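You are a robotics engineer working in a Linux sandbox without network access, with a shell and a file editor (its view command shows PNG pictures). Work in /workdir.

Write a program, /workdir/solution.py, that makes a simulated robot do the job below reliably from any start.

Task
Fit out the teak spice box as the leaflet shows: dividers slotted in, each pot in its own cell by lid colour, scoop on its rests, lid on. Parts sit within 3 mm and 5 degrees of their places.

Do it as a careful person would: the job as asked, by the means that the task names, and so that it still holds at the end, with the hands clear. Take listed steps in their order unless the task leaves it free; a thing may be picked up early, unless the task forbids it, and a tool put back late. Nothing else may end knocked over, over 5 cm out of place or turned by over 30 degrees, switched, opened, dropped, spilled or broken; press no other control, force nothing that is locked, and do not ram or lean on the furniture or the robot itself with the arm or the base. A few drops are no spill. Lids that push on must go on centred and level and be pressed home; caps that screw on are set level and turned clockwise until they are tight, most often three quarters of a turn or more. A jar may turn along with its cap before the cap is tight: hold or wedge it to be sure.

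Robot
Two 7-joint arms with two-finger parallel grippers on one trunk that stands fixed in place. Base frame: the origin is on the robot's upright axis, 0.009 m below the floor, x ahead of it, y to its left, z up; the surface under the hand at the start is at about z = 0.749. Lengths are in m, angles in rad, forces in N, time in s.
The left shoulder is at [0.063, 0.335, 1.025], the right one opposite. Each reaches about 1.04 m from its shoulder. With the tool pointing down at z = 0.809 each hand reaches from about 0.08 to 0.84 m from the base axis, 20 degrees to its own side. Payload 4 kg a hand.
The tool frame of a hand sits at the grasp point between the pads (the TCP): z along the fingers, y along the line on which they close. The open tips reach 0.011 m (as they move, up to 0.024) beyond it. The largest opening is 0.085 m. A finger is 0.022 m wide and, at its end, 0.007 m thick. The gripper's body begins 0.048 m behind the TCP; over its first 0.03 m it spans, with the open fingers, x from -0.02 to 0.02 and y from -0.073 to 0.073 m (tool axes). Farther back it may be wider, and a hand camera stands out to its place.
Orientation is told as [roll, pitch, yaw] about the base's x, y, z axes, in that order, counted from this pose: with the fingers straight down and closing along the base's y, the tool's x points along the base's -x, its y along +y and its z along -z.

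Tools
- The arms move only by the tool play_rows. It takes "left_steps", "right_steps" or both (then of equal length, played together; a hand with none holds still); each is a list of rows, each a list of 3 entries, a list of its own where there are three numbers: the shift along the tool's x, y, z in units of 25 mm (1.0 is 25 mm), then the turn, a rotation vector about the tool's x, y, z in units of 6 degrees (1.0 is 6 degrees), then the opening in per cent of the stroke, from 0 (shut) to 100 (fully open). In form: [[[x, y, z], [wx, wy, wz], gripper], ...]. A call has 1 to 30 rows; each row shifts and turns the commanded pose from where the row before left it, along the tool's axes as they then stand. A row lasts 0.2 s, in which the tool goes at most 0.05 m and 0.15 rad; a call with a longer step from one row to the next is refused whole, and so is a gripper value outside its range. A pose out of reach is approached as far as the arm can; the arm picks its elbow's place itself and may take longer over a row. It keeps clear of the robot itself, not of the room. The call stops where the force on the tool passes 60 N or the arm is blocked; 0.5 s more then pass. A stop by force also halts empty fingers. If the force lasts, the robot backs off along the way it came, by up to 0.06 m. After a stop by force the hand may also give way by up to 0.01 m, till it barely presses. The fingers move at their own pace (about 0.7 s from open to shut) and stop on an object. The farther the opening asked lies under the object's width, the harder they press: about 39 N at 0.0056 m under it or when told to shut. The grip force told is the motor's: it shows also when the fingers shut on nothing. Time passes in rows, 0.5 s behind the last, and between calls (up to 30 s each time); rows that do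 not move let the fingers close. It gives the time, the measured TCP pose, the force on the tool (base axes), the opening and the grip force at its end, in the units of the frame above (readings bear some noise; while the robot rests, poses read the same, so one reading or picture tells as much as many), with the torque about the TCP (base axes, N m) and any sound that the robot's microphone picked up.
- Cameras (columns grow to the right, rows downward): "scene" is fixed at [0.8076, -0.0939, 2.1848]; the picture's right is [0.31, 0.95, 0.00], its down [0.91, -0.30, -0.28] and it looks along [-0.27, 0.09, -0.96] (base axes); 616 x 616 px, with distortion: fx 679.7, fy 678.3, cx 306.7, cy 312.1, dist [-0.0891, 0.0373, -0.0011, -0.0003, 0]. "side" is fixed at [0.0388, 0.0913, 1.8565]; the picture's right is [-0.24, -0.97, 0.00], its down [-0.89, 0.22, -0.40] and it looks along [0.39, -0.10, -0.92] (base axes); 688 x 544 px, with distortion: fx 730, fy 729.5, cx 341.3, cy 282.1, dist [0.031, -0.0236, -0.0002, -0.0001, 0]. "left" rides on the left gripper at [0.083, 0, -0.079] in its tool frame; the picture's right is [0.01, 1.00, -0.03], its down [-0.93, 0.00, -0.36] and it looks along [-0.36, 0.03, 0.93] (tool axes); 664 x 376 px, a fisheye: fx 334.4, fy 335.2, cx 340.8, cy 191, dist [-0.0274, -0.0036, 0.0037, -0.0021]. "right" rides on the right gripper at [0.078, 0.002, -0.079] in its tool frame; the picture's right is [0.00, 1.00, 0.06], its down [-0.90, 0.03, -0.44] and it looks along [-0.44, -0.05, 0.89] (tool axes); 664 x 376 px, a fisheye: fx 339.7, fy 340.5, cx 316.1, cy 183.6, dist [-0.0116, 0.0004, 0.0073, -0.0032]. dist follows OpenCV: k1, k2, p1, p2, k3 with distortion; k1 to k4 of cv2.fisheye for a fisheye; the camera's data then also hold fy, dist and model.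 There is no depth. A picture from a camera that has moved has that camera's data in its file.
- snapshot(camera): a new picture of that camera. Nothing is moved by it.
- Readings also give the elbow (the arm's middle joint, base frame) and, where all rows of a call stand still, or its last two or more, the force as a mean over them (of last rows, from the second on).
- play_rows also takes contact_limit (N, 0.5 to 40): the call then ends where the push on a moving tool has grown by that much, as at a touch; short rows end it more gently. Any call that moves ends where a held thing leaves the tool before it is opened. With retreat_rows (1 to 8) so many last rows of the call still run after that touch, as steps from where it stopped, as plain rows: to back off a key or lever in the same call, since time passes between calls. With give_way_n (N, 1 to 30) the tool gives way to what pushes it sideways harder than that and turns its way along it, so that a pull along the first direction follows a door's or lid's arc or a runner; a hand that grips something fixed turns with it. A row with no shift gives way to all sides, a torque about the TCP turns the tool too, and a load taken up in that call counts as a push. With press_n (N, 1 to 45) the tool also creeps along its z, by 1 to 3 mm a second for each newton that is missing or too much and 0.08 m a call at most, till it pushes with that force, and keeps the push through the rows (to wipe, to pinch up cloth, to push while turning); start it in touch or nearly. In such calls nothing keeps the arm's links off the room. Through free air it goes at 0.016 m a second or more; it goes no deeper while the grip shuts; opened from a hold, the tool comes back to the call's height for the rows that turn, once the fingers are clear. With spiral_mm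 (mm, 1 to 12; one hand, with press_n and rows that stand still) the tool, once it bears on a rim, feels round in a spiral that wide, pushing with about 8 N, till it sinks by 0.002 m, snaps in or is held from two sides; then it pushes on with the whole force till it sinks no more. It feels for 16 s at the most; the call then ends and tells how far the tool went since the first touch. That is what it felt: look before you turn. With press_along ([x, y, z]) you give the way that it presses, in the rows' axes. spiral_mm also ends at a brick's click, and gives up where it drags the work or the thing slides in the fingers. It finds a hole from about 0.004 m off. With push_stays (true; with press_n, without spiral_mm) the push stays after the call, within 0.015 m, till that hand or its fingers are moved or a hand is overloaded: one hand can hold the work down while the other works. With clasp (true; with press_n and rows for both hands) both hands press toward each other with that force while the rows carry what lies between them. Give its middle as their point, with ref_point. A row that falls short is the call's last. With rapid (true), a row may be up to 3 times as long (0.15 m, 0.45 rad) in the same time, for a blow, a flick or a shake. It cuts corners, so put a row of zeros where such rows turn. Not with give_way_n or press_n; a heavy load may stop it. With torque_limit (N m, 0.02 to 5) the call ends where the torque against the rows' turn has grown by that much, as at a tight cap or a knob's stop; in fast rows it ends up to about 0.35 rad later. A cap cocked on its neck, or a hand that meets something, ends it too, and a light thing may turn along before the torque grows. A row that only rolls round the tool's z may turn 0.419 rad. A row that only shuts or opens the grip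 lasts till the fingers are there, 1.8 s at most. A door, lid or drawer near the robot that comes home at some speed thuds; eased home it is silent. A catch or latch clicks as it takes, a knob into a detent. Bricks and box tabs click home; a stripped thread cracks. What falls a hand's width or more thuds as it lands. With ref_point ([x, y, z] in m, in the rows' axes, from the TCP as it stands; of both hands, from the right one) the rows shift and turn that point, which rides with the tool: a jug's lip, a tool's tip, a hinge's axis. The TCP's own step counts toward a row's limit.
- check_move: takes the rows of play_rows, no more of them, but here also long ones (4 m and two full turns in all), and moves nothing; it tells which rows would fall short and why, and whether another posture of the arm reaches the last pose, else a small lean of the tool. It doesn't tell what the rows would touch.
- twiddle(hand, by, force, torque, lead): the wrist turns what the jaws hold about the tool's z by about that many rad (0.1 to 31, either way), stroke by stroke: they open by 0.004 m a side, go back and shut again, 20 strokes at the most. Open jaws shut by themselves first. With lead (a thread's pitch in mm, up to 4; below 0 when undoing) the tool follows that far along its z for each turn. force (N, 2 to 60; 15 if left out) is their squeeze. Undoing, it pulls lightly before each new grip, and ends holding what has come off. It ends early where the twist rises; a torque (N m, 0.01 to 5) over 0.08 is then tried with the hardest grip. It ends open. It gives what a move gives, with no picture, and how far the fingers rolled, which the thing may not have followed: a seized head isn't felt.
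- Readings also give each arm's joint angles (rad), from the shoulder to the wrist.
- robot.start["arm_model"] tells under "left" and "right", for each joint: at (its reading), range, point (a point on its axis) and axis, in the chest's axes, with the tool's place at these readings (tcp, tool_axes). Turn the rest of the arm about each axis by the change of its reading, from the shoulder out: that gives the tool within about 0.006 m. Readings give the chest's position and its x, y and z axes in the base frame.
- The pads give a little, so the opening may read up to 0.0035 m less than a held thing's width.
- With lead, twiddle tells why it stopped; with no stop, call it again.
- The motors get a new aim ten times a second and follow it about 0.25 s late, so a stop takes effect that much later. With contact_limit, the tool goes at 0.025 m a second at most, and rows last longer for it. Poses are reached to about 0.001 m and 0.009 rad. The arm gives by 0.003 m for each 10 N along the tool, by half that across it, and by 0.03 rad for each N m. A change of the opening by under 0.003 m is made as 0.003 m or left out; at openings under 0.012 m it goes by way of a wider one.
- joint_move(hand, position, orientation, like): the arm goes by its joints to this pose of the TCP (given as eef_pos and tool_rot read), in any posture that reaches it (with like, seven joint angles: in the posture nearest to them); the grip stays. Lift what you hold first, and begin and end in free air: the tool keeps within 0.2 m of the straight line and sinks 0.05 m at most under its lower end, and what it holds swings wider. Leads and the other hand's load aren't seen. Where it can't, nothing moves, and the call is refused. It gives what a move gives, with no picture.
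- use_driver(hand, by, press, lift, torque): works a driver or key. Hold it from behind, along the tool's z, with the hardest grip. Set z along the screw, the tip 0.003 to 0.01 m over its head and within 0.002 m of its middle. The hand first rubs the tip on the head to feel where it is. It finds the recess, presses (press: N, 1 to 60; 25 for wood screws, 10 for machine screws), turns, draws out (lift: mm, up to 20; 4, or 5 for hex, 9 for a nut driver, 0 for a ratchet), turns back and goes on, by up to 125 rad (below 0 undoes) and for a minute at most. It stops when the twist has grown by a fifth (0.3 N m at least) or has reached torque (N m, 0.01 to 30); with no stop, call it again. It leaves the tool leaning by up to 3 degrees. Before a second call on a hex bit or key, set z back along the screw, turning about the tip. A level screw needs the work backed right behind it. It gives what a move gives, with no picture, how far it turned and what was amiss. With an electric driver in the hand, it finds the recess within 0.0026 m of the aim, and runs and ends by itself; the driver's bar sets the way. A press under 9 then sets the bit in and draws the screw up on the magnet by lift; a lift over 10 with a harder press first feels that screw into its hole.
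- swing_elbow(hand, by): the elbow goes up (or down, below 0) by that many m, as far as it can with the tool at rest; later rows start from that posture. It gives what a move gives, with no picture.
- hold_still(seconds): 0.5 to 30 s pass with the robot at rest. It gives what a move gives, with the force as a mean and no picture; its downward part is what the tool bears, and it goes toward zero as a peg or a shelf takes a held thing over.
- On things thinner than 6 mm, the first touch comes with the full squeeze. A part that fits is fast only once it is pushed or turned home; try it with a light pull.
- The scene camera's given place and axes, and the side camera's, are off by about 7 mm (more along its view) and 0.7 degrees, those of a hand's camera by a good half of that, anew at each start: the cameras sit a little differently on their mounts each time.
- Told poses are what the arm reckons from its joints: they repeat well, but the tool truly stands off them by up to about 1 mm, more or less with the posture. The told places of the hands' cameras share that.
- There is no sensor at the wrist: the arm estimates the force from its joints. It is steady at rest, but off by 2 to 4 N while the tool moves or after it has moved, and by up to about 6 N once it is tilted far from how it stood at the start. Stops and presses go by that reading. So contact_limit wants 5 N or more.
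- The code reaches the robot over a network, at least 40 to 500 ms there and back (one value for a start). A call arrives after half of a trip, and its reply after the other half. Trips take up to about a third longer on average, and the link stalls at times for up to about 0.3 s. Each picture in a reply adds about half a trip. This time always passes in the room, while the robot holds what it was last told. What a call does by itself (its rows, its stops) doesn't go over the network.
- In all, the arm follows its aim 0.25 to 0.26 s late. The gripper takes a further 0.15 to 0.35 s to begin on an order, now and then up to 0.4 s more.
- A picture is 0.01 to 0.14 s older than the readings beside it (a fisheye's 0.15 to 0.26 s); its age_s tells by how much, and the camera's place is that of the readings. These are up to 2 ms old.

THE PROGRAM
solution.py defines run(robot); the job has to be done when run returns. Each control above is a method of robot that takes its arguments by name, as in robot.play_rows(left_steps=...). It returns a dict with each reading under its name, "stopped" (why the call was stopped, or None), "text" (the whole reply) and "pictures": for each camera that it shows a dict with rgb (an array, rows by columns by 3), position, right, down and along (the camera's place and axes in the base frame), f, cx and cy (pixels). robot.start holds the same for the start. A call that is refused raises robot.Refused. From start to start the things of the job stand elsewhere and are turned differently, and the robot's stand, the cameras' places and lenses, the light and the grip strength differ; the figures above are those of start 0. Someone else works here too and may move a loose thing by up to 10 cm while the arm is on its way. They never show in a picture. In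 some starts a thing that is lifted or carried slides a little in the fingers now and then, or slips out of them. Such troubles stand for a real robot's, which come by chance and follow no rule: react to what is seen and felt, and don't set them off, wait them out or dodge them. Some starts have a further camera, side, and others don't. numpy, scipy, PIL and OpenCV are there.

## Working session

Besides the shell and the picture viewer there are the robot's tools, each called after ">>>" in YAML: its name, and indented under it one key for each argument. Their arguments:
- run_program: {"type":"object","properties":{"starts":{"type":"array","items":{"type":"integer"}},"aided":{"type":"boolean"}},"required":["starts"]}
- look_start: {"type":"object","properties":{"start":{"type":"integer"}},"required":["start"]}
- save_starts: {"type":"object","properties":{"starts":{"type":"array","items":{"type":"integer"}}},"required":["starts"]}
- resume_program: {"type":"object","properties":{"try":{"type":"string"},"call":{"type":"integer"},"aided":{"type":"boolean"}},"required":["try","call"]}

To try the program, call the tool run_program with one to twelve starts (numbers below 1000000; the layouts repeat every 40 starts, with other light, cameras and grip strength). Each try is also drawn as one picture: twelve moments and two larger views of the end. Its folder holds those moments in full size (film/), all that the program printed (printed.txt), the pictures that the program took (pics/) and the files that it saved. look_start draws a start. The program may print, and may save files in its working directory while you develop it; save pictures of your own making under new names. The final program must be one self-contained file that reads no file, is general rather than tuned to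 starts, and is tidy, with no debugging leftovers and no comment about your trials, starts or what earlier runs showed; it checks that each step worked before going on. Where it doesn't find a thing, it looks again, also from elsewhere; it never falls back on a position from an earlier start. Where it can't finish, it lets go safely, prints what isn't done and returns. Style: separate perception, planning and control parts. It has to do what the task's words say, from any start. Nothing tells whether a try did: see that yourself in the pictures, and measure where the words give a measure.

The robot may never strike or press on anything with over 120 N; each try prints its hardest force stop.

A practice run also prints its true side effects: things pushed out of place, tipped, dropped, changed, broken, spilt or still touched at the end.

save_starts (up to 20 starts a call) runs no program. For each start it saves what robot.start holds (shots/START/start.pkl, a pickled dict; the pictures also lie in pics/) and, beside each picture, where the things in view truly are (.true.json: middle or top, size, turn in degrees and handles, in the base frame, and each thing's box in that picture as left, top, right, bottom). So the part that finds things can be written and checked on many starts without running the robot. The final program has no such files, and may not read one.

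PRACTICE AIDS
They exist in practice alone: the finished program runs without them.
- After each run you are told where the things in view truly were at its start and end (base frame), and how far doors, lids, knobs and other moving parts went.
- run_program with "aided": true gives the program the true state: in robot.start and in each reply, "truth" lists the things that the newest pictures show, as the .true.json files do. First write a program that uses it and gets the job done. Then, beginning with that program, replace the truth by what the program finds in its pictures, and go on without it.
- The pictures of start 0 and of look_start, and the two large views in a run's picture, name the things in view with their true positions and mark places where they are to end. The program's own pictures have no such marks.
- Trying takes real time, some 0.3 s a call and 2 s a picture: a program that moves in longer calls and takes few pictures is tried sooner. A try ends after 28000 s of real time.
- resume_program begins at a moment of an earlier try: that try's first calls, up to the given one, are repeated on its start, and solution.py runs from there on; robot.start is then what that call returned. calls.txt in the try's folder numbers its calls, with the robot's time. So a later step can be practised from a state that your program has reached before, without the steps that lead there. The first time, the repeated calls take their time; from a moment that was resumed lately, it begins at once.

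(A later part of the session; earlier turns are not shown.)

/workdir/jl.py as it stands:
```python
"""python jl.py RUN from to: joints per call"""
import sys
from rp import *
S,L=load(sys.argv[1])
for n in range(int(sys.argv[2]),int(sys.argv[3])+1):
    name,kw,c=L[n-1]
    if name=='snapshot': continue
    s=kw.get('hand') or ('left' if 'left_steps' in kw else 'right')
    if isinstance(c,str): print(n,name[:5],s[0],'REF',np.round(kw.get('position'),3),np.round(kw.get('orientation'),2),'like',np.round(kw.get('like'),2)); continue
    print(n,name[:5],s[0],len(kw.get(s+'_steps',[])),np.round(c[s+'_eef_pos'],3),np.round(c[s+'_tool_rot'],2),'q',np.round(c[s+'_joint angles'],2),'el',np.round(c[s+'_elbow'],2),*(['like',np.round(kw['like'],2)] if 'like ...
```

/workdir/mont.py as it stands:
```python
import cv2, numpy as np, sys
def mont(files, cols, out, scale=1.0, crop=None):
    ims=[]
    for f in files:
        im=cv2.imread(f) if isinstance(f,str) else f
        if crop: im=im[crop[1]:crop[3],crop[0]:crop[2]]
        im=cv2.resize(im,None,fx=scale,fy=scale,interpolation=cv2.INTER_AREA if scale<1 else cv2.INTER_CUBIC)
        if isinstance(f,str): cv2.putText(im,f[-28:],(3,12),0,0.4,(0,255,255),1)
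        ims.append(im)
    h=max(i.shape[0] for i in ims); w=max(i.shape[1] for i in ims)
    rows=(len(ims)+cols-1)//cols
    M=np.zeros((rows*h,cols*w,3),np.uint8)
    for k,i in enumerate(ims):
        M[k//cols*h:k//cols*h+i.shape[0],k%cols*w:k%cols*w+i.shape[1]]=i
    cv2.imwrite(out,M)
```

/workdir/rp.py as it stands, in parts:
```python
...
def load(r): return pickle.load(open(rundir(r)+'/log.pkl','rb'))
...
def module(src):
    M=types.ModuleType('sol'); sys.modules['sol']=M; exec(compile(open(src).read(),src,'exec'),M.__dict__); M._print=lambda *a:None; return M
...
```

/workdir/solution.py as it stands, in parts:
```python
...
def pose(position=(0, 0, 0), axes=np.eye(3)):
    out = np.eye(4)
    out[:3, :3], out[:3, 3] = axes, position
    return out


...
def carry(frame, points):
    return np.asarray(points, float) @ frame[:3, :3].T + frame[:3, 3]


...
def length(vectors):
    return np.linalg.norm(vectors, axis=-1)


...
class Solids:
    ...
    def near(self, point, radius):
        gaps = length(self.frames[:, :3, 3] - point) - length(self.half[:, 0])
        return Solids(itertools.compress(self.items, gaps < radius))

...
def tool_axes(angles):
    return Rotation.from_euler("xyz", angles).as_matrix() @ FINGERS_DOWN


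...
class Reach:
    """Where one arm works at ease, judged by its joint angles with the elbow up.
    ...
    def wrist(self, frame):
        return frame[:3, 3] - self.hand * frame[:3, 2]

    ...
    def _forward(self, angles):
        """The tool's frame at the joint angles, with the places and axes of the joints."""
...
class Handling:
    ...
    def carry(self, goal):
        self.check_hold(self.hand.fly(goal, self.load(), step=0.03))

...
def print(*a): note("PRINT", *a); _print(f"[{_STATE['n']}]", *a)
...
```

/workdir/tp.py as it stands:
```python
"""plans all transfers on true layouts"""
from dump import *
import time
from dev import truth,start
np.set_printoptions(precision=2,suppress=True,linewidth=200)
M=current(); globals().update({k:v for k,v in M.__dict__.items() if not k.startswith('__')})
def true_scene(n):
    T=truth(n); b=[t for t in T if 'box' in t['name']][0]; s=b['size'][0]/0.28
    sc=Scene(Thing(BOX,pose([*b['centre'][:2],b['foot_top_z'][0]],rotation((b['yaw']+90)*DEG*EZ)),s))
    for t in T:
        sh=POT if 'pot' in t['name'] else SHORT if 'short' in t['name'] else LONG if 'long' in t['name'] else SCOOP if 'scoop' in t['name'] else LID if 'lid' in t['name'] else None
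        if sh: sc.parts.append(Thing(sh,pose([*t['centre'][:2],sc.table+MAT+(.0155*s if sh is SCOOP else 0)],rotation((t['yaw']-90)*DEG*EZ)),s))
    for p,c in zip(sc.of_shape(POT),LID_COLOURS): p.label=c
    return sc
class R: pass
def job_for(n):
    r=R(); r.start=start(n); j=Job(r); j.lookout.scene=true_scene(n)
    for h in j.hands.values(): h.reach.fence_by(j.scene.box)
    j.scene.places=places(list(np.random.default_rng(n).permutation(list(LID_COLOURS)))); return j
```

```bash
cd /workdir && grep -c REFUSED runs/0{16,17,18,24}_*/notes.txt | grep -v ":0"; awk '/===== white/{f=1} /===== scoop/{f=0} f' runs/024_start149/notes.txt | grep -E "take cost|RESULT|REFUSED|SHORT|STOP" | cut -c1-230 | tail -7; python jl.py 024/149 366 384 | sed 's/  */ /g' | cut -c1-200
```

```text
runs/016_start17/notes.txt:15
runs/016_start3/notes.txt:6
runs/016_start39/notes.txt:15
runs/016_start8/notes.txt:10
runs/017_start7/notes.txt:1
runs/024_start130/notes.txt:5
runs/024_start142/notes.txt:4
runs/024_start149/notes.txt:20
[525 1348s]   RESULT teal pot [ 0.56 -0.15  1.08 -0.07 -0.09 -0.  ]
[528 1356s] take cost 0.15: left cost 0.05 gap 12.0 yaw -180 tilt 10 hold [ 2.98  0.   65.91] -> left cost 0.02 gap 6.0 yaw -217 tilt 10 hold [ 2.98  0.   65.91] 
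[546 1393s]   RESULT pink pot [ 0.53  0.21  0.62 -0.04 -0.1  -0.  ]
[549 1400s] take cost 0.12: left cost 0.02 gap 12.0 yaw -180 tilt 10 hold [ 2.98  0.   65.91] -> left cost 0.02 gap 6.0 yaw -202 tilt 10 hold [ 2.98  0.   65.91] 
[567 1436s]   RESULT brown pot [ 0.12  0.48 -0.6  -0.02 -0.12  0.  ]
[570 1452s] take cost 3.78: right cost 1.06 gap 12.0 yaw -125 tilt 58 hold [-8.59  0.   65.77] -> right cost 0.79 gap 6.0 yaw -307 tilt 30 hold [-8.59  0.   65.77] 
[600 1534s]   RESULT white pot [ 0.09 -0.13  0.01 -0.08 -0.13  0.  ]
366 joint r REF [0.642 0.145 0.917] [-0.07 0.56 -2.86] like [ 0.77 0.82 0. 1.18 0.32 0.63 -0.67]
367 play_ r 3 [0.642 0.145 0.916] [-0.07 0.56 -2.86] q [ 1.3 1.36 1.76 1.22 1.5 -1.29 -2.88] el [0.18 0.06 1.11] 
368 play_ r 16 [0.609 0.212 0.884] [-0.14 1.01 -2.11] q [ 1.22 1.46 1.53 1.53 0.66 -1.49 -1.67] el [0.21 0.06 1.06] 
369 play_ r 10 [0.61 0.211 0.8 ] [-0.14 1.01 -2.11] q [ 1.21 1.59 1.44 1.52 0.54 -1.44 -1.58] el [0.22 0.06 1.01] 
370 play_ r 18 [0.609 0.21 0.774] [-0.14 1.01 -2.11] q [ 1.21 1.63 1.41 1.51 0.49 -1.43 -1.55] el [0.22 0.06 0.99] 
371 play_ r 2 [0.61 0.21 0.773] [-0.13 1. -2.1 ] q [ 1.21 1.63 1.42 1.5 0.5 -1.42 -1.56] el [0.22 0.06 0.99] 
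372 play_ r 7 [0.611 0.21 0.802] [-0.13 1. -2.1 ] q [ 1.21 1.58 1.45 1.52 0.55 -1.45 -1.58] el [0.22 0.06 1.01] 
373 play_ r 4 [0.611 0.209 0.843] [-0.13 1. -2.1 ] q [ 1.22 1.52 1.49 1.53 0.61 -1.47 -1.62] el [0.22 0.06 1.04] 
374 joint r 0 [0.613 0.198 0.85 ] [-0.13 1. -2.12] q [ 0.56 0.96 -0. 1.53 -2.02 0.56 2.36] el [ 0.35 -0.15 1.27] like [ 0.58 0.96 0. 1.53 -2.03 0.56 2.37] 
375 play_ r 23 [ 0.727 -0.372 1.308] [ 0. 0.96 -3.14] q [ 0.43 0.29 0.8 1.17 -0.56 0.85 0.42] el [ 0.18 -0.28 1.43] 
376 play_ l 28 [0.591 0.217 1.038] [0. 0.07 1.28] q [ 0.42 0.61 0.51 1.09 -0.35 1.53 1.89] el [0.28 0.24 1.37] 
378 play_ l 17 [0.648 0.206 1.04 ] [-0. 0.07 2.66] q [ 0.52 0.75 0.81 0.92 -0.56 1.58 0.57] el [0.32 0.19 1.33] 
380 play_ l 17 [0.666 0.262 1.039] [ 0. 0.07 -2.22] q [ 0.49 0.86 1.06 0.82 -0.69 1.69 -0.71] el [0.35 0.19 1.3 ] 
382 play_ l 11 [0.635 0.28 1.04 ] [ 0. 0.07 -1.36] q [ 0.55 0.88 1.25 0.9 -0.77 1.77 -1.45] el [0.34 0.17 1.29] 
383 joint l 0 [0.631 0.281 1.04 ] [ 0. 0.07 -1.25] q [ 0.34 0.71 0.55 0.9 -0.29 1.62 -1.81] el [0.32 0.24 1.34] like [ 0.35 0.73 0.56 0.89 -0.3 1.62 -1.82] 
384 play_ l 10 [0.615 0.29 1.039] [ 0. 0.07 -0.82] q [ 0.38 0.7 0.64 0.96 -0.34 1.63 -2.18] el [0.32 0.24 1.34] 
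```

```bash
cd /workdir && cat fake.py; grep -v "   fit" runs/024_start130/notes.txt | awk -F'[][ ]' '$2>=150 && $2<=275' | grep -v "track [a-z]* True" | cut -c1-250
```

```text
"""python fake.py starts...: the whole job on a kinematic stand-in, perception stubbed"""
from tp import *
class Bot:
    class Refused(Exception): pass
    def __init__(s,n):
        s.start=start(n); s.R={k:Reach(s.start,k) for k in('left','right')}; s.q={k:np.array(s.start[k+'_joint angles']) for k in s.R}
        s.w={k:.085 for k in s.R}; s.t=0; s.n=0; s.notes={}; s.title='start'; s.jm=0; s.job=None; s.held={}
    def fk(s,k): return s.R[k]._forward(s.q[k])
    def flag(s,what,val):
        key=(s.title,what); s.notes[key]=min(s.notes.get(key,(9e9,)),(round(val*1e3),s.n))
    def read(s):
        r={'stopped':None,'time_s':s.t,'text':''}
        for k in s.R:
            f,P,_=s.fk(k); r.update({k+'_eef_pos':f[:3,3],k+'_tool_rot':Rotation.from_matrix(f[:3,:3]@FINGERS_DOWN).as_euler('xyz'),k+'_width':max(s.w[k],s.held.get(k,0)),k+'_joint angles':s.q[k],k+'_elbow':P[3],k+'_force':[0,0,0]})
        return r
    def ik(s,k,f,shares):
        R=s.R[k]
        for sh in shares:
            tool,P,A=s.fk(k); J=np.c_[np.cross(A,tool[:3,3]-P),A].T; d=np.linalg.lstsq(J,difference(f,tool),rcond=1e-3)[0]
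            at=np.abs(s.q[k]+sh*d)>R.limits
            if at.any(): d=np.linalg.lstsq(J*~at,difference(f,tool),rcond=2e-2)[0]
            s.q[k]=np.clip(s.q[k]+sh*d/max(1,np.abs(d).max()/.4),-R.limits,R.limits)
        e=separation(s.fk(k)[0],f)
        if e[0]>.003 or e[1]>.02: s.flag('short'+k[0],-e[0]-e[1]/10)
    def check(s,k):
        sk={a:s.R[a].skeleton(s.fk(a)[0],s.fk(a)[1][3]) for a in s.R}; g=gap_between(*sk.values()); f,P,_=s.fk(k); sc=s.scene
        if g<.135: s.flag('gap',g)
        if k=='left':
            rel=sk[k][:16]-sc.box.middle; d=length(np.maximum(np.c_[rel[:,0]+.25,.48-rel[:,1]],0))[4:].min()
            if d<.075: s.flag('rack',d)
        if P[3][0]<.03: s.flag('elbowback'+k[0],P[3][0])
        pts=carry(f,np.vstack([SKIN,finger_solids(max(s.w[k],s.held.get(k,0))).skin()[::5]]))
        d=sc.leaflet.solids().distance(pts).min()
        if d<.02: s.flag('leaflet'+k[0],d)
        if s.w[k]>.084 and f[2,3]<sc.table+.2:
            d=solids_of(o for o in sc.others() if o is not sc.leaflet).distance(pts).min()
            if d<.008: s.flag('things'+k[0],d)
    def play_rows(s,**kw):
        s.n+=1; s.t+=.7
        for k in s.R:
            f=s.fk(k)[0]
            for i,(a,b,g) in enumerate(kw.get(k+'_steps',[])):
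                assert length(a)*.025<=.05 and length(b)*6*DEG<=.15 and 0<=g<=100
                f=f@pose(np.multiply(a,.025),rotation(np.multiply(b,6*DEG))); s.ik(k,f,(.4,1,1)); s.w[k]=g*.00085; s.t+=.2
                if i%2: s.check(k)
        s.say('rows',kw); return s.read()
    def say(s,what,kw):
        if VERB[0]<=s.n<=VERB[1]: print(s.n,what,*[(k,s.fk(k)[0][:3,3],s.fk(k)[0][:3,2],s.fk(k)[1][3],s.q[k]) for k in s.R if k+'_steps' in kw])
    def joint_move(s,hand,position,orientation,like):
        s.n+=1; q0=s.q[hand]; s.q[hand]=np.clip(like,-s.R[hand].limits,s.R[hand].limits); s.ik(hand,pose(position,tool_axes(orientation)),(1,)*5); q1=s.q[hand]
        for u in np.linspace(0,1,int(np.abs(q1-q0).max()/.15)+2): s.q[hand]=q0+u*(q1-q0); s.check(hand)
        s.t+=1+3.5*np.abs(q1-q0).max(); s.jm+=1
        if np.abs(q1-q0).max()>2 and s.n>4: s.flag('bigjm'+hand[0],-np.abs(q1-q0).max()/100)
        s.say('joint',[hand+'_steps']); return s.read()
VERB=eval(os.environ.get('V','0,0'))
SKIN=WRIST_SOLIDS.skin()[::3]
def setup(n):
    b=Bot(n); sc=b.scene=true_scene(n); B=sc.box; s=B.scale; rng=np.random.default_rng(n)
    sc.leaflet=Thing(LEAFLET,pose(B.frame[:3,3]+[.145+.04*s*rng.random(),rng.uniform(-.07,.05),.005],rotation(-60*DEG*EY)),1.)
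    l=max(sc.of_shape(LONG),key=lambda p:p.middle[0]); h=max(sc.of_shape(SHORT),key=lambda p:p.middle[0]); up=lambda p:min(twins(p.frame,LONG),key=lambda f:-f[0,0])
    sc.parts+=[Thing(SCOOP,up(l)@pose([.04*s,0,.0157*s]),s),Thing(LID,up(h)@pose([.15*s,0,0]),s)]
    j=b.job=Job(b); cols=list(rng.permutation(list(LID_COLOURS)))
    M.Lookout.snap=lambda self,hand:None; M.find_box=lambda *a:B; M.calibrate=lambda *a:{k:pose() for k in b.R}; M.Scene=lambda box:sc
    sc.find_leaflet=sc.track=lambda *a:True; sc.read_leaflet=lambda v:cols; sc.seek=lambda *a:None; sc.missing=lambda:{}; M.Chart=lambda *a:None
    M.Handling.find_box=M.Handling.find_in_hand=M.Handling.is_home=lambda *a:True
    M.Job.inspect_scoop=lambda self:self.lookout.inspect(sc.of_shape(SCOOP)[0].middle,SCOOP); M.Lookout.search=lambda *a:None
    def squeeze(self,w): b.held[self.side]=w; _squeeze(self,w)
    def hand_over(self): b.flag('HO',self.transfer.cost/100); _ho(self)
    def attempt(self,place):
        if not hasattr(b,'all'): b.all=list(sc.places)
        b.title=place.title.replace(' divider','').replace(' ','_') if place.shape is not POT else 'pot%d'%(b.all.index(place)-5)
        for _ in range(3):
            if parts_for(sc,place) and not sc.part_at(place): _attempt(self,place)
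        if not sc.part_at(place): sc.places.remove(place)
    M.Hand.squeeze=squeeze; M.Handling.hand_over=hand_over; M.Job.attempt=attempt; M.print=lambda *a:b.flag(str(a[0]),0)
    return b,j
_squeeze,_attempt,_ho=M.Hand.squeeze,M.Job.attempt,M.Handling.hand_over
if __name__=='__main__':
    for n in map(int,sys.argv[1:]):
        t0=time.time(); b,j=setup(n); j.work()
        print(n,b.scene.box.middle[:2],f't{b.t:.0f} jm{b.jm} cpu{time.time()-t0:.0f}',' '.join(f'{k[0]}:{k[1]}{v[0]}@{v[1]}' for k,v in b.notes.items()),flush=True)
[150 440s] take cost 1.25: left cost 0.25 gap 12.0 yaw -274 tilt 0 hold [ 0.   18.95 36.14] -> left cost 0.09 gap 6.0 yaw -266 tilt 0 hold [ 0.   18.95 36.14] 
[154 454s]   width 4.8 of 4.8 err [-0.05 -0.03 -0.05  0.01 -0.07  0.06] force [-0.1, -0.8, 1.6]
[157 460s] STOP stopped in row 5 (left hand): the held thing left the tool; the commanded pose is now the measured one [('left', [-1.3, -1.3, 1.2])]
[160 466s] PRINT front long divider: it is not between the fingers
[160 466s] lose long divider 
[160 466s] survey [0.51 0.2  0.84] cpu 90
[170 493s] lead long divider 0.79 (np.float64(0.79), 334, 0.0) [517.2 259.8 760.9] lean 108.5 x [-0.32  0.03 -0.95] z [ 0.95 -0.04 -0.32]
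[170 493s] lead long divider 0.65 (np.float64(0.72), 124, 0.0) [667.1  32.2 770.3] lean 17.7 x [ 0.06 -0.95  0.3 ] z [-0.02  0.3   0.95]
[170 493s] inspect [0.52 0.26 0.76] long divider
[176 536s] add long divider 0.81 (np.float64(0.81), 248, 0.1) [517.1 259.6 761.3] lean 107.3 x [-0.3   0.03 -0.95] z [ 0.95 -0.04 -0.3 ]  None
[176 536s]   RESULT front long divider None
[176 536s] ===== front long divider
[178 572s] take cost 16.84: left cost 9.66 gap 2.5 yaw -273 tilt 8 hold [-19.45 -43.32  13.54] -> right cost 0.12 gap 6.0 yaw -86 tilt 0 hold [ 0.   18.95 36.14] MEETING [0.45 0.01 0.89]
[181 612s] STOP stopped in row 9 (left hand): the force on the tool changed by as much as was asked; the commanded pose now lies on the row's line, as far along as th [('left', [-1.0, -0.7, 2.8])]
[184 617s] PRINT front long divider: the fingers met something on their way down
[184 617s] lose long divider 
[184 617s] survey [0.52 0.26 0.76] cpu 202
[192 634s] lead long divider 0.80 (np.float64(0.81), 331, 0.1) [517.4 259.7 761. ] lean 111.7 x [-0.37  0.02 -0.93] z [ 0.93 -0.04 -0.37]
[192 634s] inspect [0.52 0.26 0.76] long divider
[198 677s] add long divider 0.79 (np.float64(0.8), 262, 0.1) [517.3 259.7 761.4] lean 111.2 x [-0.36  0.02 -0.93] z [ 0.93 -0.04 -0.36]  None
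[198 677s]   RESULT front long divider None
[198 677s] ===== front long divider
[201 720s] take cost 25.89: right cost 16.70 gap 2.5 yaw -93 tilt 42 hold [  0.    -9.03 -16.28] -> left cost 0.18 gap 6.0 yaw -266 tilt 20 hold [ 0.   25.25 37.4 ] MEETING [ 0.43 -0.01  0.94]
[205 761s]   width 6.0 of 4.8 err [ 1.6   0.59  5.14  0.16 -0.52 -0.09] force [4.6, -4.5, 4.2]
[206 764s]   SHORT right [-2.    0.3  -4.6   0.03  0.52  0.  ] [0.5  0.25 0.8 ] [ 1.22  1.12  0.05  1.07  0.87  0.89 -0.23]
[221 807s]   width 4.8 of 4.8 err [0.6  0.34 0.44 0.09 0.24 0.19] force [-0.7, -0.7, 3.9]
[223 813s]   SHORT left [ 0.33 -9.73 -0.25 -0.    0.   -0.06] [0.46 0.13 0.95] [-0.09  0.95  0.2   1.92 -1.33  1.75 -1.29]
[227 823s] REFUSED joint_move it found no way there; nothing moved
[228 826s] TEXT left hand out of reach, approached as far as the arm can: row 7 (row 7: joint 6 at its end (1 is at the shoulder); short by 0.004 m and 0.087 rad)
[228 826s]   SHORT left [-59.97  45.39  25.9    3.16  41.64  90.91] [0.55 0.05 0.95] [-0.09  1.32 -1.04  0.66 -0.01  2.05 -2.31]
[229 826s] REFUSED joint_move it found no way there; nothing moved
[230 828s] TEXT left hand out of reach, approached as far as the arm can: row 2 (row 2: joint 6 at its end (1 is at the shoulder); short by 0.002 m and 0.052 rad)
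[230 828s]   SHORT left [-57.72  43.58  25.8    1.87  39.9   88.32] [0.55 0.05 0.95] [-0.08  1.31 -1.04  0.66 -0.    2.05 -2.3 ]
[231 828s] REFUSED joint_move it found no way there; nothing moved
[232 830s] TEXT left hand out of reach, approached as far as the arm can: row 2 (row 2: joint 6 at its end (1 is at the shoulder); short by 0.003 m and 0.052 rad)
[232 830s]   SHORT left [-58.13  43.74  25.7    1.85  39.66  87.74] [0.55 0.05 0.95] [-0.08  1.31 -1.04  0.66  0.    2.05 -2.29]
[233 830s] REFUSED joint_move it found no way there; nothing moved
[234 832s] TEXT left hand out of reach, approached as far as the arm can: row 2 (row 2: joint 6 at its end (1 is at the shoulder); short by 0.003 m and 0.052 rad)
[234 832s]   SHORT left [-58.74  44.85  26.16   2.59  40.79  90.2 ] [0.55 0.05 0.95] [-0.08  1.31 -1.04  0.66  0.01  2.05 -2.29]
[235 832s] REFUSED joint_move it found no way there; nothing moved
[236 833s] TEXT left hand out of reach, approached as far as the arm can: row 2 (row 2: joint 6 at its end (1 is at the shoulder); short by 0.003 m and 0.052 rad)
[236 833s]   SHORT left [-58.24  44.7   26.56   2.51  40.59  90.08] [0.56 0.05 0.95] [-0.08  1.3  -1.03  0.66  0.01  2.05 -2.29]
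[237 834s] TEXT left hand out of reach, approached as far as the arm can: row 2 (row 2: joint 6 at its end (1 is at the shoulder); short by 0.003 m and 0.07 rad)
[238 837s] STOP stopped in row 7 (left hand): the arm was blocked (upper arm on something outside); the commanded pose is now the measured one [('left', [1.2, -1.7, 0.5])]
[238 837s] TEXT the left upper arm leant on something, up to 19 N
[245 862s] STOP stopped in row 16 (left hand): the force on the tool changed by as much as was asked; the commanded pose now lies on the row's line, as far along as t [('left', [-1.5, -1.0, 2.9])]
[248 867s] PRINT front long divider: stopped in row 7 (left hand): the arm was blocked (upper arm on something outside); the commanded pose is now the measured one
[248 867s] lose long divider 
[248 867s] survey [0.5  0.29 0.77] cpu 308
[258 890s] lead long divider 0.85 (np.float64(0.83), 348, 0.0) [499.6 284.9 765.9] lean 0.2 x [ 1.   -0.06  0.  ] z [-0.  0.  1.]
[258 890s] lead long divider 0.67 (np.float64(0.65), 327, 0.0) [496.1 229.3 766. ] lean 0.4 x [ 1.   -0.06  0.01] z [-0.01  0.    1.  ]
[258 890s] inspect [0.5  0.28 0.77] long divider
[264 934s] add long divider 0.80 (np.float64(0.79), 232, 0.0) [499.4 284.8 766.9] lean 0.0 x [ 1.   -0.06  0.  ] z [-0.  0.  1.]  None
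[264 934s]   RESULT front long divider None
[264 934s] ===== front long divider
[268 976s] take cost 1.25: left cost 0.24 gap 12.0 yaw -274 tilt 0 hold [ 0.   18.95 36.14] -> left cost 0.09 gap 6.0 yaw -266 tilt 0 hold [ 0.   18.95 36.14] 
[272 990s]   width 4.8 of 4.8 err [ 0.2   0.07 -0.09  0.39  0.25 -0.42] force [-1.2, -1.2, 1.9]
```

```bash
cd /workdir && python jl.py 024/130 206 244 | sed 's/  */ /g' | cut -c1-200 | grep -v "^23[0-6]"; grep -B2 -A3 REFUSED runs/024_start142/notes.txt | cut -c1-200 | head -20
```

```text
206 play_ r 8 [0.494 0.252 0.792] [ 0.73 0. -1.62] q [ 1.22 1.12 0.05 1.08 0.87 0.89 -0.23] el [0.19 0.02 1.21] 
207 play_ r 8 [0.496 0.252 0.908] [ 0.73 0. -1.62] q [ 1.2 0.96 -0. 1.02 0.81 1.05 -0.06] el [ 0.19 -0.01 1.26] 
208 play_ r 20 [0.462 0.002 0.96 ] [-0.64 0.45 -2.33] q [-0.22 0.74 -0.82 1.64 -0.32 0.86 0.74] el [ 0.33 -0.4 1.34] 
209 joint r 0 [ 0.46 -0.013 0.962] [-0.72 0.46 -2.39] q [ 0.2 0.59 -0. 1.68 -0.93 1.17 1.25] el [ 0.29 -0.29 1.37] like [ 0.22 0.59 0. 1.69 -0.94 1.16 1.24] 
210 play_ r 14 [ 0.444 -0.131 0.986] [-1.47 0.52 -2.95] q [-0.3 0.85 -0.08 1.88 -1.16 1.59 1.69] el [ 0.36 -0.43 1.3 ] 
211 play_ l 14 [0.644 0.257 1.215] [-0.37 0.5 -2.59] q [ 0.54 0.8 0.66 0.32 0.15 1.97 -0.66] el [0.32 0.18 1.32] 
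212 joint l 0 [0.466 0.128 0.958] [-1.48 -0.52 -0.2 ] q [-0. 0.96 0.34 1.81 -1.31 1.87 -1.35] el [0.41 0.34 1.26] like [ 0.11 1.01 0.5 1.81 -1.37 1.98 -1.32] 
213 play_ l 5 [0.465 0.128 0.957] [-1.47 -0.51 -0.21] q [-0.07 0.94 0.23 1.8 -1.26 1.79 -1.38] el [0.4 0.36 1.27] 
214 play_ l 2 [0.465 0.128 0.957] [-1.47 -0.51 -0.21] q [-0.07 0.94 0.23 1.8 -1.26 1.79 -1.38] el [0.4 0.36 1.27] 
215 play_ r 14 [ 0.43 -0.031 0.937] [-1.47 0.51 -2.95] q [-0.13 0.96 -0.16 1.96 -1.35 1.4 1.83] el [ 0.4 -0.38 1.27] 
218 play_ l 12 [0.453 0.074 0.95 ] [-1.51 -0.52 -0.1 ] q [-0.01 0.95 0.16 1.96 -1.42 1.69 -1.27] el [0.4 0.34 1.27] 
219 play_ l 16 [0.45 0.029 0.949] [-1.51 -0.52 -0.1 ] q [ 0.07 0.95 0.13 1.97 -1.51 1.64 -1.27] el [0.4 0.31 1.27] 
220 play_ l 2 [0.45 0.029 0.949] [-1.52 -0.51 -0.1 ] q [ 0.07 0.95 0.13 1.97 -1.51 1.64 -1.28] el [0.4 0.31 1.27] 
221 play_ r 2 [ 0.43 -0.032 0.937] [-1.47 0.51 -2.94] q [-0.13 0.96 -0.16 1.95 -1.34 1.41 1.82] el [ 0.4 -0.38 1.27] 
222 play_ r 11 [ 0.446 -0.13 0.946] [-1.47 0.51 -2.94] q [-0.3 0.95 -0.08 1.87 -1.14 1.55 1.75] el [ 0.38 -0.44 1.27] 
223 play_ l 11 [0.458 0.119 0.954] [-1.51 -0.51 -0.1 ] q [-0.09 0.95 0.2 1.92 -1.33 1.75 -1.3 ] el [0.4 0.37 1.27] 
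224 play_ r 22 [ 0.723 -0.374 1.309] [ 0.01 0.96 -3.14] q [ 0.12 0.25 0.33 1.16 -0.28 0.8 0.25] el [ 0.16 -0.32 1.43] 
225 play_ l 4 [0.457 0.12 0.994] [-1.51 -0.51 -0.1 ] q [-0.09 0.86 0.22 1.93 -1.33 1.77 -1.38] el [0.38 0.36 1.3 ] 
226 play_ l 10 [0.477 0.104 0.984] [-1.28 -0.46 -0.75] q [-0.03 0.97 0. 1.28 -0.93 1.87 -1.79] el [0.41 0.35 1.26] 
227 joint l REF [0.554 0.047 0.951] [-0.51 -0.07 -3.07] like [ 0.8 1.08 0.46 0.55 -0.02 1.91 -0.56]
228 play_ l 26 [0.494 0.093 0.977] [-1.08 -0.4 -1.28] q [-0.09 1.32 -1.04 0.66 -0. 2.05 -2.31] el [0.46 0.37 1.14] 
229 joint l REF [0.553 0.049 0.952] [-0.52 -0.08 -3.02] like [ 0.78 1.11 0.45 0.48 -0.03 1.98 -0.6 ]
237 play_ l 30 [0.498 0.092 0.978] [-1.03 -0.41 -1.32] q [-0.07 1.28 -0.99 0.65 -0.01 2.05 -2.26] el [0.46 0.36 1.15] 
238 play_ l 10 [0.481 0.104 0.966] [-0.52 -0.6 -1.82] q [-0.18 1.09 -1.06 1.01 0.18 1.74 -1.83] el [0.42 0.41 1.22] STOP
239 play_ l 4 [0.481 0.105 1.013] [-0.53 -0.6 -1.82] q [-0.16 1.04 -1.06 0.93 0.13 1.84 -1.86] el [0.41 0.4 1.24] 
240 joint l 0 [0.486 0.156 0.991] [-0.36 -0.37 -2.61] q [ 0.56 0.83 0.5 0.96 -0.3 1.94 -0.61] el [0.33 0.17 1.31] like [ 0.58 0.85 0.53 0.95 -0.33 1.94 -0.61] 
241 play_ l 25 [0.5 0.3 0.93] [-0.03 0.3 1.67] q [-0.14 0.42 0.01 1.78 -0.37 0.96 1.83] el [0.23 0.36 1.41] 
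242 joint l 0 [0.501 0.306 0.927] [-0.02 0.32 1.59] q [ 0.35 0.53 0.77 1.76 -0.72 1.2 2.26] el [0.27 0.26 1.39] like [ 0.37 0.56 0.78 1.74 -0.74 1.21 2.26] 
243 play_ l 5 [0.501 0.312 0.925] [0.01 0.35 1.5 ] q [ 0.28 0.57 0.73 1.7 -0.71 1.28 2.35] el [0.28 0.27 1.38] 
244 play_ l 11 [0.502 0.311 0.816] [-0. 0.35 1.5 ] q [ 0.21 0.74 0.62 1.82 -0.88 1.05 2.54] el [0.34 0.28 1.33] 
[459 1008s] add scoop 0.75 (np.float64(0.74), 177, 0.0) [427.9 312.2 754.2] lean 4.4 x [ 1.   -0.05  0.08] z [-0.08 -0.    1.  ]  None
[462 1030s] TEXT right hand out of reach, approached as far as the arm can: row 9 (row 9: the arm would meet the robot's body; short by 0.006 m and 0.052 rad)
[463 1030s] REFUSED joint_move it found no way there; nothing moved
[464 1032s] TEXT right hand out of reach, approached as far as the arm can: row 3 (row 3: the arm would meet the robot's body; short by 0.008 m and 0.052 rad)
[464 1032s]   SHORT right [ 27.26 -17.1   14.17  -1.25   2.72 -13.53] [ 0.13 -0.02  1.  ] [ 1.36  0.69 -0.77  1.74  0.77  1.95  2.11]
[466 1037s] track  True scoop sup 0.66 0.66/58 moved [ 0.04 -0.2  -0.    0.18 -1.79 -0.24]
--
[488 1072s] ===== scoop
[489 1076s] TEXT right hand out of reach, approached as far as the arm can: row 3 (row 3: the arm would meet the robot's body; short by 0.007 m and 0.052 rad)
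[490 1076s] REFUSED joint_move it found no way there; nothing moved
[491 1077s] TEXT right hand out of reach, approached as far as the arm can: row 1 (row 1: the arm would meet the robot's body; short by 0.005 m and 0.035 rad)
[491 1077s]   SHORT right [ 22.63 -13.92  11.2   -0.65   1.97 -10.78] [ 0.13 -0.02  1.  ] [ 1.31  0.76 -0.93  1.76  0.82  2.02  2.01]
[492 1077s] REFUSED joint_move it found no way there; nothing moved
[494 1078s] REFUSED joint_move it found no way there; nothing moved
[498 1086s] TEXT right hand out of reach, approached as far as the arm can: row 5 (row 5: the arm would meet the other arm; short by 0.009 m and 0.07 rad)
[498 1086s]   SHORT right [-15.91   9.3   -9.53  -0.92  -1.38   8.02] [ 0.27 -0.1   1.07] [1.24 0.56 0.01 1.44 0.37 1.97 2.52]
[502 1102s] track  True scoop sup 0.70 0.70/56 moved [ 0.25 -0.04  0.21  1.37 -0.07  0.03]
```

```bash
cd /workdir && cat > er7.py <<'E'
import sys,re
from rp import *
globals().update({k:v for k,v in module("solution.py").__dict__.items() if k not in ("print","__name__")})
for r in sys.argv[1:]:
    S,L=load(r); R={s:Reach(S,s) for s in('left','right')}; last=S; acc=[]
    for n,(name,kw,c) in enumerate(L,1):
        if name=='joint_move':
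            s=kw['hand']; q0=np.array(last[s+'_joint angles']); q1=np.array(kw['like']); P=np.array([R[s]._forward(q0+u*(q1-q0))[0][:3,3] for u in np.linspace(0,1,21)])
            sink=min(P[0,2],P[-1,2])-P[:,2].min(); dev=max(length(np.linspace(P[0],P[-1],30)-p).min() for p in P)
            if isinstance(c,str):
                if not isinstance(L[n-3][2],str): print(r,n,s,'REF sink %.3f dev %.3f dq %.2f'%(sink,dev,np.abs(q1-q0).max()),c[:40])
            else: acc.append((round(sink,3),round(dev,3),round(np.abs(q1-q0).max(),1),round(c['time_s']-last['time_s'],1)))
        if not isinstance(c,str) and 'left_joint angles' in c: last=c
    print(r,'accepted',len(acc),[tuple(map(float,a)) for a in sorted(acc)[-2:]+sorted(acc,key=lambda a:a[1])[-2:]])
print(S['arm_model']['left']['range'])
E
python er7.py 024/{130,142,149} 016/{17,3,39,8} 017/7
```

```text
024/130 227 left REF sink 0.050 dev 0.076 dq 1.23 it found no way there; nothing moved
024/130 accepted 9 [(0.021, 0.029, 0.8, 3.4), (0.042, 0.053, 1.6, 5.0), (0.042, 0.053, 1.6, 5.0), (0.011, 0.08, 1.5, 5.2)]
024/142 463 right REF sink 0.000 dev 0.004 dq 0.59 it found no way there; nothing moved
024/142 490 right REF sink 0.005 dev 0.010 dq 0.93 it found no way there; nothing moved
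024/142 accepted 9 [(0.011, 0.082, 1.8, 5.4), (0.017, 0.032, 1.3, 4.1), (0.008, 0.071, 1.6, 6.9), (0.011, 0.082, 1.8, 5.4)]
024/149 344 right REF sink 0.000 dev 0.087 dq 1.93 it found no way there; nothing moved
024/149 358 right REF sink 0.000 dev 0.202 dq 2.33 it found no way there; nothing moved
024/149 410 right REF sink 0.000 dev 0.132 dq 2.25 it found no way there; nothing moved
024/149 423 right REF sink 0.000 dev 0.192 dq 2.36 it found no way there; nothing moved
024/149 accepted 22 [(0.138, 0.376, 3.8, 13.9), (0.144, 0.392, 4.0, 13.0), (0.138, 0.376, 3.8, 13.9), (0.144, 0.392, 4.0, 13.0)]
016/17 59 right REF sink 0.000 dev 0.001 dq 0.11 it found no way there; nothing moved
016/17 114 left REF sink 0.000 dev 0.006 dq 0.30 it found no way there; nothing moved
016/17 229 left REF sink 0.000 dev 0.003 dq 0.34 it found no way there; nothing moved
016/17 accepted 12 [(0.014, 0.015, 1.2, 3.8), (0.022, 0.027, 0.8, 3.1), (0.022, 0.027, 0.8, 3.1), (0.0, 0.078, 1.9, 6.4)]
016/3 78 right REF sink 0.001 dev 0.003 dq 0.57 it found no way there; nothing moved
016/3 106 left REF sink 0.058 dev 0.070 dq 1.26 it found no way there; nothing moved
016/3 accepted 21 [(0.047, 0.061, 1.3, 0.8), (0.094, 0.112, 1.5, 5.2), (0.0, 0.082, 2.0, 6.5), (0.094, 0.112, 1.5, 5.2)]
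016/39 163 left REF sink 0.061 dev 0.079 dq 1.62 it found no way there; nothing moved
016/39 198 left REF sink 0.000 dev 0.002 dq 0.45 it found no way there; nothing moved
016/39 256 left REF sink 0.060 dev 0.079 dq 1.57 it found no way there; nothing moved
016/39 accepted 26 [(0.203, 0.407, 5.6, 17.0), (0.277, 0.364, 3.3, 10.4), (0.277, 0.364, 3.3, 10.4), (0.203, 0.407, 5.6, 17.0)]
016/8 126 left REF sink 0.000 dev 0.005 dq 0.26 it found no way there; nothing moved
016/8 220 left REF sink 0.000 dev 0.001 dq 0.16 it found no way there; nothing moved
016/8 accepted 15 [(0.009, 0.019, 0.7, 2.6), (0.013, 0.018, 0.7, 2.7), (0.0, 0.032, 1.8, 5.3), (0.0, 0.039, 1.5, 5.0)]
017/7 475 right REF sink 0.001 dev 0.004 dq 0.65 it found no way there; nothing moved
017/7 accepted 7 [(0.016, 0.025, 1.0, 3.1), (0.018, 0.023, 1.1, 3.5), (0.0, 0.028, 1.5, 5.2), (0.013, 0.075, 1.6, 4.9)]
[[-3.05433, 3.05433], [-2.19911, 2.19911], [-3.05433, 3.05433], [0.03491, 2.53073], [-3.05433, 3.05433], [-2.04204, 2.04204], [-3.05433, 3.05433]]
```

```bash
cd /workdir && cat > er8.py <<'E'
import sys,re
from rp import *
globals().update({k:v for k,v in module("solution.py").__dict__.items() if k not in ("print","__name__")})
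for r in sys.argv[1:]:
    S,L=load(r); R={s:Reach(S,s) for s in('left','right')}; near=[]; k=0
    for n,(name,kw,c) in enumerate(L,1):
        if name!='play_rows' or isinstance(c,str): continue
        s='left' if 'left_steps' in kw else 'right'; f=pose(c[s+'_eef_pos'],tool_axes(c[s+'_tool_rot'])); w=R[s].wrist(f)
        if "robot's body" in c['text']:
            k+=1
            if k<4: print(r,n,s,'BODY wrist',w,'tcp',f[:3,3],'cam',carry(f,(.1,0,-.09)),'el',np.round(c[s+'_elbow'],2))
        else: near.append((round(float(length(w[:2])),3),n,s,np.round(w,2).tolist()))
    print(r,sorted(near)[:1])
E
grep -l "robot's body" runs/0{1,2}*/notes.txt; python er8.py $(grep -l "robot's body" runs/0{16,17,18,2}*/notes.txt | xargs -n1 dirname) 024/{120,123,139}
```

```text
runs/010_start2/notes.txt
runs/012_start14/notes.txt
runs/017_start7/notes.txt
runs/024_start142/notes.txt
runs/017_start7 474 right BODY wrist [-0.05  0.09  1.18] tcp [ 0.18 -0.04  1.02] cam [ 0.08 -0.09  1.1 ] el [ 0.11 -0.1   1.37]
runs/017_start7 476 right BODY wrist [-0.05  0.09  1.18] tcp [ 0.18 -0.04  1.02] cam [ 0.08 -0.09  1.1 ] el [ 0.11 -0.1   1.37]
runs/017_start7 [(0.353, 12, 'left', [0.35, 0.05, 1.28])]
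runs/024_start142 462 right BODY wrist [-0.04  0.11  1.18] tcp [ 0.17 -0.04  1.01] cam [ 0.06 -0.08  1.09] el [ 0.1  -0.09  1.37]
runs/024_start142 464 right BODY wrist [-0.07  0.1   1.17] tcp [ 0.16 -0.04  1.01] cam [ 0.06 -0.09  1.09] el [ 0.12 -0.07  1.35]
runs/024_start142 489 right BODY wrist [-0.08  0.09  1.17] tcp [ 0.15 -0.03  1.01] cam [ 0.05 -0.09  1.08] el [ 0.14 -0.06  1.33]
runs/024_start142 [(0.124, 493, 'right', [-0.07, 0.1, 1.17])]
024/120 [(0.137, 74, 'left', [0.11, -0.08, 1.1])]
024/123 [(0.228, 23, 'right', [0.22, -0.05, 1.27])]
024/139 [(0.252, 25, 'right', [0.24, -0.07, 1.28])]
```

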